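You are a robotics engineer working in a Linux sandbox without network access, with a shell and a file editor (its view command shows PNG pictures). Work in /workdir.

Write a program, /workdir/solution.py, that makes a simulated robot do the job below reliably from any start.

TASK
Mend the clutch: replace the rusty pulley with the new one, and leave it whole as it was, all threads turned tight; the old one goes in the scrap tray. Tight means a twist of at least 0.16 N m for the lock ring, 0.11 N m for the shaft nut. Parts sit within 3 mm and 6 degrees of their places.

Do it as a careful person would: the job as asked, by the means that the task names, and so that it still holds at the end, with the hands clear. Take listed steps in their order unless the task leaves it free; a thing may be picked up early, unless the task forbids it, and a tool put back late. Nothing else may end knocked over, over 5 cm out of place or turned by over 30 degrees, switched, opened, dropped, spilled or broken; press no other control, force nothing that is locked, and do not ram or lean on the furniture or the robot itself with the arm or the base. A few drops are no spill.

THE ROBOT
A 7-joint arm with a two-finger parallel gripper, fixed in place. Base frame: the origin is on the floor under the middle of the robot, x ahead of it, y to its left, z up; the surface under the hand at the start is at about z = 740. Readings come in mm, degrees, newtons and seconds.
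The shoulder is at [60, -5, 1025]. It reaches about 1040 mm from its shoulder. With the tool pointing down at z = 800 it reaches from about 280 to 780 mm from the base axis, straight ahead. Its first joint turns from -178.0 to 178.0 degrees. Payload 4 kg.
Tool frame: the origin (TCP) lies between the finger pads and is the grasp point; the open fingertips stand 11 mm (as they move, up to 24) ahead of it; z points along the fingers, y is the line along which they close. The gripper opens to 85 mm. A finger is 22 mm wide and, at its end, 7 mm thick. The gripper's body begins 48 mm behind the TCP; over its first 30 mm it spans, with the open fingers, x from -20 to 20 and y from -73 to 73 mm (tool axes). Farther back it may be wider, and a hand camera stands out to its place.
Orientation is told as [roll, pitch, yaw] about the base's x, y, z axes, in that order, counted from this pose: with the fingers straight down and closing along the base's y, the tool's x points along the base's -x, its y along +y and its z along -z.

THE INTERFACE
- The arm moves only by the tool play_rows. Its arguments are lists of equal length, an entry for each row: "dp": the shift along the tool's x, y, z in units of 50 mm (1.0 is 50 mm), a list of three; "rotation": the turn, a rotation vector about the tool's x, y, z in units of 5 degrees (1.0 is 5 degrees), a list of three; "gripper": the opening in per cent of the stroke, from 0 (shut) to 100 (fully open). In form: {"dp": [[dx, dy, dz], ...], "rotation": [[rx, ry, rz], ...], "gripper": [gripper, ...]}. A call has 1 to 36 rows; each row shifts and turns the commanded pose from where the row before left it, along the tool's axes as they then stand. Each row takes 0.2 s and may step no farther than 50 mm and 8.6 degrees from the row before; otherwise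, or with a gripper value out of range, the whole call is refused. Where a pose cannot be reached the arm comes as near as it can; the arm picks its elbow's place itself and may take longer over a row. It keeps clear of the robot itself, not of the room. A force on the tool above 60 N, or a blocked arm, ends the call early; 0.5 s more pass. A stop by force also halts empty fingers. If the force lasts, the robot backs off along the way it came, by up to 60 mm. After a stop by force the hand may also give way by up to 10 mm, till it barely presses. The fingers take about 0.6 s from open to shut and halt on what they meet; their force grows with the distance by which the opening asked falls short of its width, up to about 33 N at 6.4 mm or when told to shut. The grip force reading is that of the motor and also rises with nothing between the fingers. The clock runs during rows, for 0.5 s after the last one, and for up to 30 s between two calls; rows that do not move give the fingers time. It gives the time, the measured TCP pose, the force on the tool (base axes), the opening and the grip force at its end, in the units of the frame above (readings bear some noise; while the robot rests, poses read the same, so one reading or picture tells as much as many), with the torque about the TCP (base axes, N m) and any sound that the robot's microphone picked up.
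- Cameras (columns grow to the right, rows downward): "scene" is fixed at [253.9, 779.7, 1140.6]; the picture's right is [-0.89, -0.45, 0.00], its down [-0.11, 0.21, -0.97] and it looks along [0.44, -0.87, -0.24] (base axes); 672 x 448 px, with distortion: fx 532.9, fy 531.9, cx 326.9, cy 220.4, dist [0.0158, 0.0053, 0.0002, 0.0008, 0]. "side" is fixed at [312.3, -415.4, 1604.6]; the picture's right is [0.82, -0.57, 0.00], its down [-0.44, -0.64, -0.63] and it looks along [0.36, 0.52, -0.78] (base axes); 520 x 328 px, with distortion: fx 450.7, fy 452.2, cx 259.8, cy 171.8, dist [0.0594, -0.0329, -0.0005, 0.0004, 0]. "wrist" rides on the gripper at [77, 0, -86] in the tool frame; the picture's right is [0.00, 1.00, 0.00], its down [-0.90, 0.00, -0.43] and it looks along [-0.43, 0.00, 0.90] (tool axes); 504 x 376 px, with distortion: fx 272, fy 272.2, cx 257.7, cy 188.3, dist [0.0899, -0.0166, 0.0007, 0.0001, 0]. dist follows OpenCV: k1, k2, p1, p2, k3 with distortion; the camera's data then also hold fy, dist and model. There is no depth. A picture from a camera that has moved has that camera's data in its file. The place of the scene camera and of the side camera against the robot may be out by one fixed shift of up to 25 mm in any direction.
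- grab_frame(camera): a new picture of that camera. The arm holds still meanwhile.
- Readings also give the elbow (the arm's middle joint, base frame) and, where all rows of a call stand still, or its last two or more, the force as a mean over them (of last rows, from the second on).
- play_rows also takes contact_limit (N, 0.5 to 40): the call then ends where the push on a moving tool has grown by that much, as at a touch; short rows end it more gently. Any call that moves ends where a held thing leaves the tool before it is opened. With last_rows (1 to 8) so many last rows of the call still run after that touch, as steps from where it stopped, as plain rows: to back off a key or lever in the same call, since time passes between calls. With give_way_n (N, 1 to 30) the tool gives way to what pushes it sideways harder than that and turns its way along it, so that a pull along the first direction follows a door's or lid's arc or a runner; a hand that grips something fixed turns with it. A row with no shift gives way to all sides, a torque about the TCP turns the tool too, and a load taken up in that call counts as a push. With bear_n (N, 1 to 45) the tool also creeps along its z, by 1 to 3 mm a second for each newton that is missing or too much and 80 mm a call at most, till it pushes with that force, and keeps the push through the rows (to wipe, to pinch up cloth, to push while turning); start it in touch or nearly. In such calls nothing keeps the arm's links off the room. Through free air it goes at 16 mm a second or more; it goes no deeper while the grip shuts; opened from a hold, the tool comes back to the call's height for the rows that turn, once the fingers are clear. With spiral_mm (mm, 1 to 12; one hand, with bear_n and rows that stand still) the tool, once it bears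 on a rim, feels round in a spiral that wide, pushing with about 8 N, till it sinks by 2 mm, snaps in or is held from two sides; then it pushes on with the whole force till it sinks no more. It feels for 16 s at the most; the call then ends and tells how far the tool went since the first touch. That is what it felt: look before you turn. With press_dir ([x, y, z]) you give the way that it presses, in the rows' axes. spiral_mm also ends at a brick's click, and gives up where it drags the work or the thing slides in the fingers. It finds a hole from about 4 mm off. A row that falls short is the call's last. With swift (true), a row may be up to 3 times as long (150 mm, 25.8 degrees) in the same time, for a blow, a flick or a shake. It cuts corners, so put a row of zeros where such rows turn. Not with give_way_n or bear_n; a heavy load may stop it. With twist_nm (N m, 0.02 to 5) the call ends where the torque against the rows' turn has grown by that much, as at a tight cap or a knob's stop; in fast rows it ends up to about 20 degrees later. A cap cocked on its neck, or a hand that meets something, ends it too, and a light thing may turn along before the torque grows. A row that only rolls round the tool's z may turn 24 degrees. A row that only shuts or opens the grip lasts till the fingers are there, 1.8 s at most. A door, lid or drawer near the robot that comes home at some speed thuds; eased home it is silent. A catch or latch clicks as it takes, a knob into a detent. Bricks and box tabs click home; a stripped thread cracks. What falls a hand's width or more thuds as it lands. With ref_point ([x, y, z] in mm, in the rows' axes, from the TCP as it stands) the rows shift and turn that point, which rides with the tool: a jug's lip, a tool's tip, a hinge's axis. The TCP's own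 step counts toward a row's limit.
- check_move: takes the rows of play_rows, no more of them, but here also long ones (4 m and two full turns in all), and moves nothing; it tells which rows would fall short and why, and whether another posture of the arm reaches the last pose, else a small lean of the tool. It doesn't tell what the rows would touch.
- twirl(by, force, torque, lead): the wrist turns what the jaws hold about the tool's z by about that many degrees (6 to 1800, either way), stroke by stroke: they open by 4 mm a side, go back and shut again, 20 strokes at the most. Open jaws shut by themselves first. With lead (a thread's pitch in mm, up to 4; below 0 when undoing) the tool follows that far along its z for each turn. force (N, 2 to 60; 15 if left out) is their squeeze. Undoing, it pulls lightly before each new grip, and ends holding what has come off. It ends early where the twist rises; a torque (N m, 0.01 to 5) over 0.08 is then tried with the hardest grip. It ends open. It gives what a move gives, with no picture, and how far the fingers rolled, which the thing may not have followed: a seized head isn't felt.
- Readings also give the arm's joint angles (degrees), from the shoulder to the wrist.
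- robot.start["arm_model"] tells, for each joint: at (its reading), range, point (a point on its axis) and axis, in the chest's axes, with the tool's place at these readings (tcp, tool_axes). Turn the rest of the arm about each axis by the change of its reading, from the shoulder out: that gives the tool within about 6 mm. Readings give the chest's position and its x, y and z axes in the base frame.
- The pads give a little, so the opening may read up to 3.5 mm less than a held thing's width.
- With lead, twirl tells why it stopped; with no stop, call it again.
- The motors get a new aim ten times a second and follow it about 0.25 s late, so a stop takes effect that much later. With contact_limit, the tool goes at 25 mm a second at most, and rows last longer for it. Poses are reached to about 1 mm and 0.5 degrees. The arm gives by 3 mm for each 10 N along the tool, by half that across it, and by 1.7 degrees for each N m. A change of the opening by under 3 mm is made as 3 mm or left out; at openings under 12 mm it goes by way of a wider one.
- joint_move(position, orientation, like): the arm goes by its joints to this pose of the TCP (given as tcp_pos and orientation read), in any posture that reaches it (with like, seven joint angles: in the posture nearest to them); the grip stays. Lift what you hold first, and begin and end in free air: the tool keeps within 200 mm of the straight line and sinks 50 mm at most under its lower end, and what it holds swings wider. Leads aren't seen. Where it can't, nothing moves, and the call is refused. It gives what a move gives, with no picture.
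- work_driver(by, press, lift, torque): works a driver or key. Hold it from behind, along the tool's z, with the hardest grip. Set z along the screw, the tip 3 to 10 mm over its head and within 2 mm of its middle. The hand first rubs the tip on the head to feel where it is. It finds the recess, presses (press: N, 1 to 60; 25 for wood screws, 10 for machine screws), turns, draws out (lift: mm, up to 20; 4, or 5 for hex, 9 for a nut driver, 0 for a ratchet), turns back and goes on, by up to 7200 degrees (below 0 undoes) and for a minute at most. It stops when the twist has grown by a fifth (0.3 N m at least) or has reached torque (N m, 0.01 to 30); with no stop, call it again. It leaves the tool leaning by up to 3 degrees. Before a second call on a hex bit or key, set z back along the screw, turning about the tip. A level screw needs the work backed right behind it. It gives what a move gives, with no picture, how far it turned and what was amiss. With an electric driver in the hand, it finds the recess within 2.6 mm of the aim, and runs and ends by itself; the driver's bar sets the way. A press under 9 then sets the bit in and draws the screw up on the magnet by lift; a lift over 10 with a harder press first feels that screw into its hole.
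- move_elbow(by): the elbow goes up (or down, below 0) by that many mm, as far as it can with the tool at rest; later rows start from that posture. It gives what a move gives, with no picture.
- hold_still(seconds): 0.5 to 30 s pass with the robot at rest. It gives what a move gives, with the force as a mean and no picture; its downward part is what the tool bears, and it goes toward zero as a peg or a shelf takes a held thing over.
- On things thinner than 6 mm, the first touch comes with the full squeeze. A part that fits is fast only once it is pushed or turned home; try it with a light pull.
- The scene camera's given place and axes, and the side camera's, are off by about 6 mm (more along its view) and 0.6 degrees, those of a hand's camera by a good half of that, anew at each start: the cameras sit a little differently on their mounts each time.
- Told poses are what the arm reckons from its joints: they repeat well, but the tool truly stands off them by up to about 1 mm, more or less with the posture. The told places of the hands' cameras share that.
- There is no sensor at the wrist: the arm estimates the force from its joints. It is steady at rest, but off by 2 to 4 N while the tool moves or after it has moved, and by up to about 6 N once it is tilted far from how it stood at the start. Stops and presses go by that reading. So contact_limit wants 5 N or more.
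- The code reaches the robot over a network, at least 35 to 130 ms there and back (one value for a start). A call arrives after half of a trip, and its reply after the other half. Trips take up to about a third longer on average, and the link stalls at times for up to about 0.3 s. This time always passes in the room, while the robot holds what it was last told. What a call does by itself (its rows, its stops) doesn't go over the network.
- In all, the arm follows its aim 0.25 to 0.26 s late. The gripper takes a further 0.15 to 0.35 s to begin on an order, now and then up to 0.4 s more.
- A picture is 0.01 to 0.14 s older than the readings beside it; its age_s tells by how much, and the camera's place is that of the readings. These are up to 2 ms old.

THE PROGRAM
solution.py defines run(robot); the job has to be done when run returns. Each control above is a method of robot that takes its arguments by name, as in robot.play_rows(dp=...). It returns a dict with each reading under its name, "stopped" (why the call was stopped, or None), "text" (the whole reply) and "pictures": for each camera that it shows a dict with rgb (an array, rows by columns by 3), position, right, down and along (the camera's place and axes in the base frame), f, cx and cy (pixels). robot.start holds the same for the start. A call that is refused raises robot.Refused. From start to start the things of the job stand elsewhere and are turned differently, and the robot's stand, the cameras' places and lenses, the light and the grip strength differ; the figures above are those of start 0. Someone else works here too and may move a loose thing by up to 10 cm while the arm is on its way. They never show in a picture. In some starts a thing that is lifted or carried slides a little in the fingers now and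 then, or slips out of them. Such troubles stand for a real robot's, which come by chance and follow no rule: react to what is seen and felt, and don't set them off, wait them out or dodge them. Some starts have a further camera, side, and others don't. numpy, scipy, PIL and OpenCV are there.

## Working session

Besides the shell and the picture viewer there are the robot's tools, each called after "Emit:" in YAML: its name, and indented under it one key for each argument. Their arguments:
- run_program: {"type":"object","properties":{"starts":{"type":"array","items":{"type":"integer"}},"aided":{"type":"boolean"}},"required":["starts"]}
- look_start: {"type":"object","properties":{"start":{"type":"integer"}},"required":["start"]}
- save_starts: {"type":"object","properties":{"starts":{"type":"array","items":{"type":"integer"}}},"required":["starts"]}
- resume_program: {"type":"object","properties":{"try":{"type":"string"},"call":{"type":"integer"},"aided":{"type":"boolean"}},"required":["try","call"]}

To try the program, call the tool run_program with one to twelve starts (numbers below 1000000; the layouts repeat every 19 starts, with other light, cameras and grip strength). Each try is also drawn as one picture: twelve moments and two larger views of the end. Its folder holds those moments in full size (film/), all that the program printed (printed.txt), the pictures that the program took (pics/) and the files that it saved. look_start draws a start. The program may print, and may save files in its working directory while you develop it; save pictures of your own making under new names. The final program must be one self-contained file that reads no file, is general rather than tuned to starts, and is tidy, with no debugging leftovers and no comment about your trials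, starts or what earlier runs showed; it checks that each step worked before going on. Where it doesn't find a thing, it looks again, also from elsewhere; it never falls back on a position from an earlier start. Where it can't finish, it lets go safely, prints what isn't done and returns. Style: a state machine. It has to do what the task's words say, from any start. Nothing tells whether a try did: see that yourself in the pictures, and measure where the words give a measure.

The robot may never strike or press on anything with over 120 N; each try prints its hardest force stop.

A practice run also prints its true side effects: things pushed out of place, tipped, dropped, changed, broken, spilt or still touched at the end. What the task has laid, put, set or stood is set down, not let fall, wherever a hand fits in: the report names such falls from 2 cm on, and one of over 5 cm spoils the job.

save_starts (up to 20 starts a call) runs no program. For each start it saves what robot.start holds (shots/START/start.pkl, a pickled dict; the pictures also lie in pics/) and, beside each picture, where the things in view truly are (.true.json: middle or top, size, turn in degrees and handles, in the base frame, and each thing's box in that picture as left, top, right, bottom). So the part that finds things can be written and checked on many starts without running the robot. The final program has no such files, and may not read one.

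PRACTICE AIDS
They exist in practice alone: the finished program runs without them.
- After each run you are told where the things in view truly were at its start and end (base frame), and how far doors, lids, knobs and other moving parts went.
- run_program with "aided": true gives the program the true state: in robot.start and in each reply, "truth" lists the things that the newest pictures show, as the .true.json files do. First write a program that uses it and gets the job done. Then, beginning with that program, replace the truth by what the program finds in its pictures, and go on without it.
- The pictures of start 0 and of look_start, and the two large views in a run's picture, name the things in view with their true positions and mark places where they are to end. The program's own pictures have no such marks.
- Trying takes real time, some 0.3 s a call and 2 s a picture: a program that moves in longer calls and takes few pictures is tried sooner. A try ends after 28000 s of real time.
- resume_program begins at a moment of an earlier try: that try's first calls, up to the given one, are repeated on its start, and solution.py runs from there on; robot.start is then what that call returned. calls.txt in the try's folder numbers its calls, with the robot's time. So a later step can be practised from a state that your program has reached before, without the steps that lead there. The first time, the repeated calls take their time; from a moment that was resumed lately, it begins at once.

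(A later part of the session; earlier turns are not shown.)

```bash
cd /workdir && sed -n 1,420p solution.py
```

```text
"""Mend the compressor clutch: strip it, swap the pulley and build it up again.

Lengths are in mm and angles in degrees, in the base frame. The place of a
round part is the middle of its underside.
"""
import itertools
import math
from collections import Counter
from dataclasses import dataclass, field, replace

import cv2
import numpy as np
from scipy.spatial.transform import Rotation

UP = np.array([0.0, 0.0, 1.0])
LEVEL = np.eye(3)
MOST_SETBACKS = 9         # in one stage of the job

# The robot.
FINGERS_DOWN = np.diag([-1.0, 1.0, -1.0])
SHOULDER = np.array([60.0, 0.0, 1025.0])
ARM_SPAN = 718.0          # shoulder to wrist, with the elbow still a little bent
HAND_LENGTH = 309.5       # wrist to TCP
STROKE = 85.0
TABLE = 740.0
HOVER = 50.0              # the hand looks at a thing from this far over its grip
OVER_RIM = 42.0           # a pulley is carried into the tray this far over its floor
HAND_OUTLINE = np.array(  # in tool axes: camera, body, knuckles and fingertips
    [[x * a, y * b, z] for x, y, z in ((0, 48, -85), (34, 34, -85), (46, 0, -85), (46, 0, -130), (20, 68, -50),
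                                       (20, 0, -50), (11, 40, 0)) for a in (-1, 1) for b in (-1, 1)]
    + [[x, y, -86] for x in (70, 102) for y in (-22, 22)], float)
GRIP_WAYS = tuple(itertools.product((0, 12, 25, 35), (0, 7, -7)))  # skew and offset, the plainest first

LEAFLET = 150.0           # stands this far behind the clutch

# The clutch: heights above the seat of the pulley.
TABLE_TOP = -113.0
BOARD_TOP = -104.0
TRAY_FLOOR = -100.0
FOOT_TOP = -95.0
TRAY_RIM = -76.0
SHAFT_TIP = 63.0
CLEAR = 122.0             # with the TCP this high, the hand passes well over the shaft

# The pulley, and how it rests askew on the nose of the compressor.
RIM = 47.7
THICK = 26.0
PERCH_HEIGHT = 29.7
PERCH_TILT = 19.0

# Tints, as weights of the logarithms of red, green and blue.
YELLOW = np.array([0.5, 0.5, -1.0])
RED = np.array([1.0, -1.0, 0.0])


class Setback(Exception):
    """A step did not work."""


@dataclass(frozen=True)
class Looks:
    """How a round thing is known; circles are (radius, height above its place)."""
    edges: tuple              # the circles along which it shows an edge
    least_score: float
    tints: tuple = ()         # pairs of circle and tint
    least_tint: float = 0.0   # what these have to add up to
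    nut_tilt: float = None    # for the shaft nut, whose edges are not all round: how it rests


NUT_LOOKS = Looks(((4.0, 9.0), (7.4, 9.0), (9.0, 1.0)), 0.3, nut_tilt=0.0)
RING_LOOKS = Looks(((15.0, 9.0), (20.7, 9.0)), 0.25, (((18.0, 9.0), YELLOW),), 0.25)
PLATE_LOOKS = Looks(((47.1, 4.0), (31.9, 12.7), (14.0, 27.0)), 0.2,
                    (((24.0, 12.7), YELLOW), ((41.0, 4.0), -YELLOW)), 0.3)
PULLEY_EDGES = tuple((radius, THICK) for radius in (15.2, 18.9, 22.6, 47.4))
NEW_LOOKS = Looks(PULLEY_EDGES + ((31.8, THICK), (39.8, THICK)), 0.27,
                  (((20.7, THICK), -YELLOW), ((35.0, THICK), -RED)))
RUSTY_LOOKS = Looks(PULLEY_EDGES, 0.25, (((35.0, THICK), RED), ((20.7, THICK), -RED)), 0.15)
FLIPPED_PLATE_LOOKS = Looks(((47.1, 27.0), (23.0, 27.0), (5.5, 18.0)), 0.2,
                            (((12.0, 18.0), YELLOW), ((36.0, 27.0), -YELLOW)), 0.2)
FLIPPED_NEW_LOOKS = replace(NEW_LOOKS, edges=PULLEY_EDGES + ((25.7, THICK), (41.8, THICK)))
NOSE_LOOKS = Looks(((41.0, 16.0), (29.0, 16.0), (15.0, 32.0)), 0.35)


@dataclass(eq=False)
class Part:
    name: str
    looks: Looks
    seat: float               # height of its place on the clutch
    height: float
    width: float              # opening of the jaws that hold it
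    depth: float              # TCP above its place when it is held
    shelf: float = 0.0        # height at which the open fingertips land on it or beside it
    aside: float = 0.0        # its axis from the TCP, along the tool's y
    slack: float = 3.0        # by how much the opening may differ from the width
    upset: tuple = ()         # the same part as it is when it lies the wrong way up
    tipping: tuple = ()       # the skew of the grip and the slant of the hand that turn it over
    pitch: float = 0.0
    turns: float = 0.0        # from the start of its thread to its seat
    tight: float = 0.0        # the twist that it has to hold, in N m
    undone: float = 0.0       # the turns by which it stands off its seat
    place: np.ndarray = None  # where it lies; None while it is on the clutch
    yaw: float = 180.0        # of the hand that takes it or lays it down
    skew: float = 0.0         # of the fingers against its axis, about the line along which they close
    offset: float = 0.0       # its axis from the TCP, along the tool's x
    error: np.ndarray = field(default_factory=lambda: np.zeros(3))  # of the camera on it, in tool axes

    @property
    def radius(self):
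        return max(radius for radius, _ in self.looks.edges)

    @property
    def level(self):
        """The height at which it stands on the clutch."""
        return self.seat + self.undone * self.pitch

    def plain_yaw(self, place):
        """A pulley is held by the wall nearest to the robot, anything else with the jaws across."""
        return bearing(place) + 270 if self.aside else 180.0


def sin(angle):
    return math.sin(math.radians(angle))


def cos(angle):
    return math.cos(math.radians(angle))


def heading(angle):
    return np.array([cos(angle), sin(angle), 0.0])


def turn(axis, angle):
    return Rotation.from_rotvec(np.asarray(axis) * math.radians(angle)).as_matrix()


def bearing(point, origin=SHOULDER):
    """The direction in which a point lies."""
    return math.degrees(math.atan2(point[1] - origin[1], point[0] - origin[0]))


def apart(a, b):
    return float(np.linalg.norm((a - b)[:2]))


def upright(yaw):
    return turn(UP, yaw) @ FINGERS_DOWN


def yaw_of(rot):
    return math.degrees(math.atan2(-rot[1, 0], -rot[0, 0])) % 360


def wrist_yaw(yaw, point):
    """A yaw at a point, counted as the wrist has it: its stop lies at the point's bearing."""
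    return bearing(point) + (yaw - bearing(point)) % 360


def lean(direction, angle):
    """The turn that swings the fingertips of an upright hand toward a direction."""
    return turn(heading(direction - 90), angle)


def leaning(frame):
    """The heading of a leaning thing's low side, and its tilt."""
    return bearing(frame[:, 2], np.zeros(3)), math.degrees(math.acos(min(frame[2, 2], 1.0)))


def in_reach(pos, rot, slack=5.0):
    return np.linalg.norm(pos - HAND_LENGTH * rot[:, 2] - SHOULDER) <= ARM_SPAN + slack


def drawn_in(pos, rot):
    """A pose, drawn toward the robot as far as the arm needs it."""
    while not in_reach(pos, rot) and apart(pos, SHOULDER) > 300:
        pos = pos - 5 * heading(bearing(pos))
    return pos, rot


def lean_to_reach(point, rot=FINGERS_DOWN):
    """The least outward lean with which the hand gets to a point."""
    for angle in range(30):
        swing = lean(bearing(point), angle)
        if in_reach(point, swing @ rot, 0):
            break
    return swing


def tip_ahead(width):
    """How far the fingertips stand ahead of the TCP at an opening."""
    return 24.0 - 53.6 * (1 - math.sqrt(1 - ((width / 2 - 5.2) / 57) ** 2))


# ---------------------------------------------------------------- seeing

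def grid(middle, half, pixel, frame=LEVEL):
    y, x = np.mgrid[-half:half + 1, -half:half + 1] * pixel
    return middle + x[..., None] * frame[:, 0] + y[..., None] * frame[:, 1]


def project(picture, points):
    """Where points show in a picture, as column + 1j * row, and whether they are in view."""
    rays = points - picture["position"]
    far = np.maximum(rays @ picture["along"], 1.0)
    u, v = rays @ picture["right"] / far, rays @ picture["down"] / far
    k1, k2, p1, p2, k3 = picture.get("dist", [0.0] * 5)
    r2 = np.minimum(u * u + v * v, 3.0)
    radial = 1 + r2 * (k1 + r2 * (k2 + r2 * k3))
    column = picture["cx"] + picture["f"] * (u * radial + 2 * p1 * u * v + p2 * (r2 + 2 * u * u))
    row = picture["cy"] + picture.get("fy", picture["f"]) * (v * radial + p1 * (r2 + 2 * v * v) + 2 * p2 * u * v)
    rows, columns = picture["log"].shape[:2]
    return column + 1j * row, (r2 < 3) & (column > 1) & (column < columns - 2) & (row > 1) & (row < rows - 2)


def sample(image, pixels):
    return cv2.remap(image, pixels.real.astype(np.float32), pixels.imag.astype(np.float32), cv2.INTER_LINEAR,
                     borderMode=cv2.BORDER_REPLICATE)


def plan_view(picture, middle, half, pixel, frame=LEVEL):
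    """A square of a plane, redrawn as if seen from straight above, and what of it is in view."""
    pixels, seen = project(picture, grid(middle, half, pixel, frame))
    return sample(picture["log"], pixels), seen


def fit_scores(picture, looks, middle, half, pixel, frame):
    """For each place round the middle, how well a thing there fits the picture (up to 1)."""
    blur = np.linalg.norm(middle - picture["position"]) / picture["f"]
    spread = max(0.6 * pixel, 0.4 * blur)

    def survey(circle):
        radius, height = circle
        margin = int((radius + 3 * spread) / pixel) + 2
        view, seen = plan_view(picture, middle + height * frame[:, 2], half + margin, pixel, frame)
        y, x = np.mgrid[-margin:margin + 1, -margin:margin + 1] * pixel
        band = np.exp(-0.5 * ((np.hypot(x, y) - radius) / spread) ** 2)
        return view, seen, band / band.sum(), 2 * np.arctan2(y, x)

    def along(field, band):
        margin = len(band) // 2
        return cv2.filter2D(field, -1, band)[margin:-margin, margin:-margin]

    edge = tint = 0.0
    for circle in looks.edges:
        view, seen, band, doubled = survey(circle)
        gy, gx = np.gradient(cv2.GaussianBlur(view, (0, 0), 0.7), pixel / blur, axis=(0, 1))
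        xx, yy, xy = (gx * gx).mean(2), (gy * gy).mean(2), (gx * gy).mean(2)
        weight = seen / (xx + yy + 0.07 ** 2)
        edge += along((xx - yy) * weight, band * np.cos(doubled)) + along(2 * xy * weight, band * np.sin(doubled))
    for circle, weights in looks.tints:
        view, _, band, _ = survey(circle)
        tint += along(view @ weights, band)
    return edge / len(looks.edges) * (tint >= looks.least_tint)


def find_round(picture, looks, near, within, frame=LEVEL, allowed=None):
    """The best fitting place within a distance of a guess, in the guess's plane, and its score."""
    blur = np.linalg.norm(near - picture["position"]) / picture["f"]
    for pixel in (blur, 0.5 * blur):
        half = int(within / pixel) + 1
        places = grid(near, half, pixel, frame)
        scores = fit_scores(picture, looks, near, half, pixel, frame) * (allowed(places) if allowed else 1)
        near, within = places[np.unravel_index(scores.argmax(), scores.shape)], 2.5 * pixel
    return near, float(scores.max())


def find_in_depth(picture, looks, near, within, depth, frame=LEVEL):
    """Like find_round, but it also tries places nearer to the camera and farther from it."""
    ray = (near - picture["position"]) / np.linalg.norm(near - picture["position"])
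    for steps, within in ((np.arange(-depth, depth + 0.1, 2.0), within), (np.arange(-1.5, 1.6, 0.5), 1.0)):
        near, score = max((find_round(picture, looks, near + ray * step, within, frame) for step in steps),
                          key=lambda fit: fit[1])
    return near, score


def edge_field(picture, blur):
    """The direction across the edges of a picture, doubled, as two channels; flat places come to zero."""
    gy, gx = np.gradient(np.dstack([picture["log"], 4 * picture["log"] @ YELLOW]), axis=(0, 1))
    doubled = ((gx + 1j * gy) ** 2).mean(2) / ((gx * gx + gy * gy).mean(2) + 0.04 ** 2)
    return cv2.GaussianBlur(np.dstack([doubled.real, doubled.imag]).astype(np.float32), (0, 0), blur)


def circle_edges(radius, height, faces=(UP, UP), count=24):
    """Points round a circle, each with its edge's direction and the normals of the two faces that meet there."""
    return [[turn(UP, angle) @ vector for vector in ([radius, 0, height], [0, 1, 0], *faces)]
            for angle in np.arange(count) * 360 / count]


def wireframe(looks):
    """The edges of a thing as it rests, in the form that circle_edges gives."""
    if looks.nut_tilt is None:
        return np.concatenate([circle_edges(*circle) for circle in looks.edges])
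    out = heading(0)
    sixth = [[[7.05, y, 9], [0, 1, 0], UP, out] for y in (-2.7, 0, 2.7)]
    sixth += [[8.14 * heading(30) + z * UP, UP, out, heading(60)] for z in (3.5, 7)]
    edges = np.concatenate([np.array(sixth) @ turn(UP, angle) for angle in range(0, 360, 60)]
                           + [circle_edges(8.8, 0, (-UP, out), 18), circle_edges(4, 0, (-UP, -UP), 10),
                              circle_edges(4, 9, (UP, UP), 10)])
    edges[:, 0] -= 4.5 * UP
    edges = edges @ turn([0, 1, 0], looks.nut_tilt).T
    edges[:, 0, 2] -= edges[:, 0, 2].min()
    return edges


def pose_scores(picture, edge_map, looks, places, frames):
    """How well a thing fits the picture in each of many poses (up to 1)."""
    def placed(points):
        return project(picture, places[:, None] + points @ frames.transpose(0, 2, 1))

    points, directions, *faces = wireframe(looks).transpose(1, 0, 2)
    to_camera = ((picture["position"] - places)[:, None] @ frames)[:, 0]
    shown = np.maximum(*(to_camera @ face.T for face in faces)) > 0
    share = shown / np.maximum(shown.sum(1, keepdims=True), 1)
    pixels, seen = placed(points)
    along = placed(points + 0.2 * directions)[0] - pixels
    across = -(along / (np.abs(along) + 1e-6)) ** 2
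    across -= (share * across).sum(1, keepdims=True)  # a single straight edge counts for nothing
    found = sample(edge_map, pixels)
    edge = (share * seen * (found[..., 0] * across.real + found[..., 1] * across.imag)).sum(1)
    tint = sum(sample(picture["log"], placed(np.array(circle_edges(*circle))[:, 0])[0]).mean(1) @ weights
               for circle, weights in looks.tints)
    return edge * np.where(tint >= looks.least_tint, 1.0, 0.3)


def find_pose(pictures, looks, near, within):
    """The place in a box and the axes that best fit several pictures, and their score.

    A pose holds a shift, a tilt, a spin, and how far the camera is out to its right.
    """
    random = np.random.default_rng(0)
    limits = np.array([*within, *[0.25 if looks.nut_tilt else 0.65] * 2, 9.0, 3.5])
    poses = random.uniform(-1, 1, (40000, 7)) * limits
    poses[:, [3, 4, 6]] *= random.uniform(0, 1, (len(poses), 1)) ** 2
    for blur, spread, kept in ((4, 3, 1000), (3, 2.5, 600), (2, 1.5, 400), (2, 1.2, 300), (1, 0.9, 200), (1, 0.7, 100),
                               (1, 0.5, 50), (0.5, 0.4, 20), (0.5, 0.25, 10), (0.5, 0.15, 5), (0.5, 0, 1)):
        frames = Rotation.from_euler("zxy", poses[:, [5, 3, 4]]).as_matrix()
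        scores = np.zeros(len(poses))
        for picture in pictures:
            edge_map = edge_field(picture, blur)
            places = near + poses[:, :3] + poses[:, 6:] * picture["right"]
            for batch in np.array_split(np.arange(len(poses)), len(poses) // 5000 + 1):
                scores[batch] += pose_scores(picture, edge_map, looks, places[batch], frames[batch])
        order = np.argsort(-scores)[:kept]
        best = poses[order]
        jitter = random.normal(0, spread, (10 * kept + 2000, 7)) * [1, 1, 1, 0.04, 0.04, 0.12, 0.5]
        jitter[::3, 5] = random.uniform(-math.pi, math.pi, len(jitter[::3]))
        poses = np.concatenate([best, np.clip(np.resize(best, jitter.shape) + jitter, -limits, limits)])
    return near + best[0, :3], frames[order[0]], float(scores.max()) / len(pictures)


def rivet_angle(picture, place):
    """The direction of one of the three rivets of the drive plate."""
    angles = np.radians(np.arange(0, 360, 2.0))
    spokes = np.stack([np.cos(angles), np.sin(angles), 0 * angles], 1)
    pixels, _ = project(picture, place + 5 * UP + np.arange(38, 43.1)[:, None, None] * spokes)
    brightness = sample(picture["log"], pixels).mean((0, 2)).reshape(3, -1).sum(0)
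    return 2.0 * np.argmax(brightness + np.roll(brightness, 1) + np.roll(brightness, -1))


def find_tray(picture, near, within):
    """The middle of a red square of the tray's size, or None."""
    pixel = 2.0
    half = int((within + 110) / pixel)
    view, seen = plan_view(picture, near + 10 * UP, half, pixel)
    red = seen & (view[..., 0] - view[..., 1] > 0.62) & (view[..., 1] - view[..., 2] < 0.3)
    red = cv2.morphologyEx(red.astype(np.uint8), cv2.MORPH_OPEN, np.ones((3, 3), np.uint8))
    best, best_fill = None, 0.85
    for outline in cv2.findContours(red, cv2.RETR_EXTERNAL, cv2.CHAIN_APPROX_SIMPLE)[0]:
        (x, y), sides, _ = cv2.minAreaRect(outline)
        if 135 < min(sides) * pixel and max(sides) * pixel < 180:
            fill = cv2.contourArea(cv2.convexHull(outline)) / (sides[0] * sides[1])
            if fill > best_fill:
                best, best_fill = near + pixel * np.array([x - half, y - half, 0.0]), fill
    return best


def is_bare(picture, spot, half):
    """Whether a square of the table is in view and of one tint all over."""
    view, seen = plan_view(picture, spot, int(half / 2), 2.0)
    tints = cv2.GaussianBlur(view, (0, 0), 1.5) @ np.stack([YELLOW, RED], 1)
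    return bool(seen.all() and np.abs(tints - np.median(tints, axis=(0, 1))).max() < 0.17)


def prepared(picture, shift):
    """A picture with its camera's place put right, and its colours made fit for comparing."""
    log = np.log(picture["rgb"].astype(np.float32) + 20)
    return dict(picture, position=np.asarray(picture["position"]) + shift, log=cv2.GaussianBlur(log, (0, 0), 0.6))


# ---------------------------------------------------------------- moving

class Arm:
    """Moves the hand through poses and keeps the latest readings."""

    def __init__(self, robot):
        self.robot = robot
        self.note(robot.start)
        self.aim = self.pos, self.rot
        self.opening = min(self.width, STROKE)
        self.camera_shift = np.zeros(3)

    def note(self, reply):
        self.reply = reply
        self.pos = np.array(reply["tcp_pos"], float)
        self.rot = Rotation.from_euler("xyz", reply["orientation"], degrees=True).as_matrix() @ FINGERS_DOWN
        self.width = reply["gripper_width"]
        self.stopped = reply["stopped"] or ""

    @property
    def yaw(self):
        """The hand's yaw, counted on past a full turn as the wrist has it."""
        wrist = self.reply["joint angles"][6] + bearing(self.pos) + 180
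        return wrist + (yaw_of(self.rot) - wrist + 180) % 360 - 180

    def look(self):
        picture = self.robot.grab_frame(camera="wrist")["pictures"]["wrist"]
        return prepared(picture, self.rot @ self.camera_shift)

    def follow(self, poses, openings=None, step=25.0, swing=8.0, rest=0, **options):
        """Runs through poses (position, axes); tells whether it got to the last one unstopped."""
```

```bash
cd /workdir && md5sum solution.py tools/final_v6.py && for n in 31 32 33 34 35 36 37 38 39 40 41 42; do echo "== $n"; cat runs/085_start$n/printed.txt; done; ls runs/085_start31
```

```text
6dbc0e2316d127d2a87fc1e4c574c6fe  solution.py
6dbc0e2316d127d2a87fc1e4c574c6fe  tools/final_v6.py
== 31
The lock ring is down and holds a twist of 0.33 N m.
Setback: the drive plate has left the hand.
The shaft nut is down and holds a twist of 0.23 N m.
The clutch is mended, and the rusty pulley lies in the scrap tray.
== 32
The lock ring is down and holds a twist of 0.44 N m.
The shaft nut is down and holds a twist of 0.25 N m.
The clutch is mended, and the rusty pulley lies in the scrap tray.
== 33
Setback: the drive plate has left the hand.
The lock ring is down and holds a twist of 0.65 N m.
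Setback: the drive plate is not where it was.
The shaft nut is down and holds a twist of 0.24 N m.
The clutch is mended, and the rusty pulley lies in the scrap tray.
== 34
The lock ring is down and holds a twist of 0.35 N m.
Setback: the hand was stopped on its way.
Setback: the hand was stopped on its way.
The shaft nut is down and holds a twist of 0.20 N m.
The clutch is mended, and the rusty pulley lies in the scrap tray.
== 35
Setback: the lock ring has left the hand.
Setback: the hand was stopped on its way.
The lock ring is down and holds a twist of 0.37 N m.
The shaft nut is down and holds a twist of 0.21 N m.
The clutch is mended, and the rusty pulley lies in the scrap tray.
== 36
The lock ring is down and holds a twist of 0.85 N m.
Setback: the shaft nut is not gripped.
The shaft nut is down and holds a twist of 0.28 N m.
The clutch is mended, and the rusty pulley lies in the scrap tray.
== 37
The lock ring is down and holds a twist of 0.45 N m.
The shaft nut is down and holds a twist of 0.25 N m.
The clutch is mended, and the rusty pulley lies in the scrap tray.
== 38
The lock ring is down and holds a twist of 0.83 N m.
The shaft nut is down and holds a twist of 0.27 N m.
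The clutch is mended, and the rusty pulley lies in the scrap tray.
== 39
The lock ring is down and holds a twist of 0.58 N m.
The shaft nut is down and holds a twist of 0.23 N m.
The clutch is mended, and the rusty pulley lies in the scrap tray.
== 40
The lock ring is down and holds a twist of 0.56 N m.
The shaft nut is down and holds a twist of 0.27 N m.
The clutch is mended, and the rusty pulley lies in the scrap tray.
== 41
The lock ring is down and holds a twist of 0.49 N m.
The shaft nut is down and holds a twist of 0.32 N m.
The clutch is mended, and the rusty pulley lies in the scrap tray.
== 42
Setback: the new pulley is not where it was.
Setback: the new pulley has left the hand.
The lock ring is down and holds a twist of 0.43 N m.
The shaft nut is down and holds a twist of 0.22 N m.
The clutch is mended, and the rusty pulley lies in the scrap tray.
calls.txt
film
film.png
pics
printed.txt
solution.py
```

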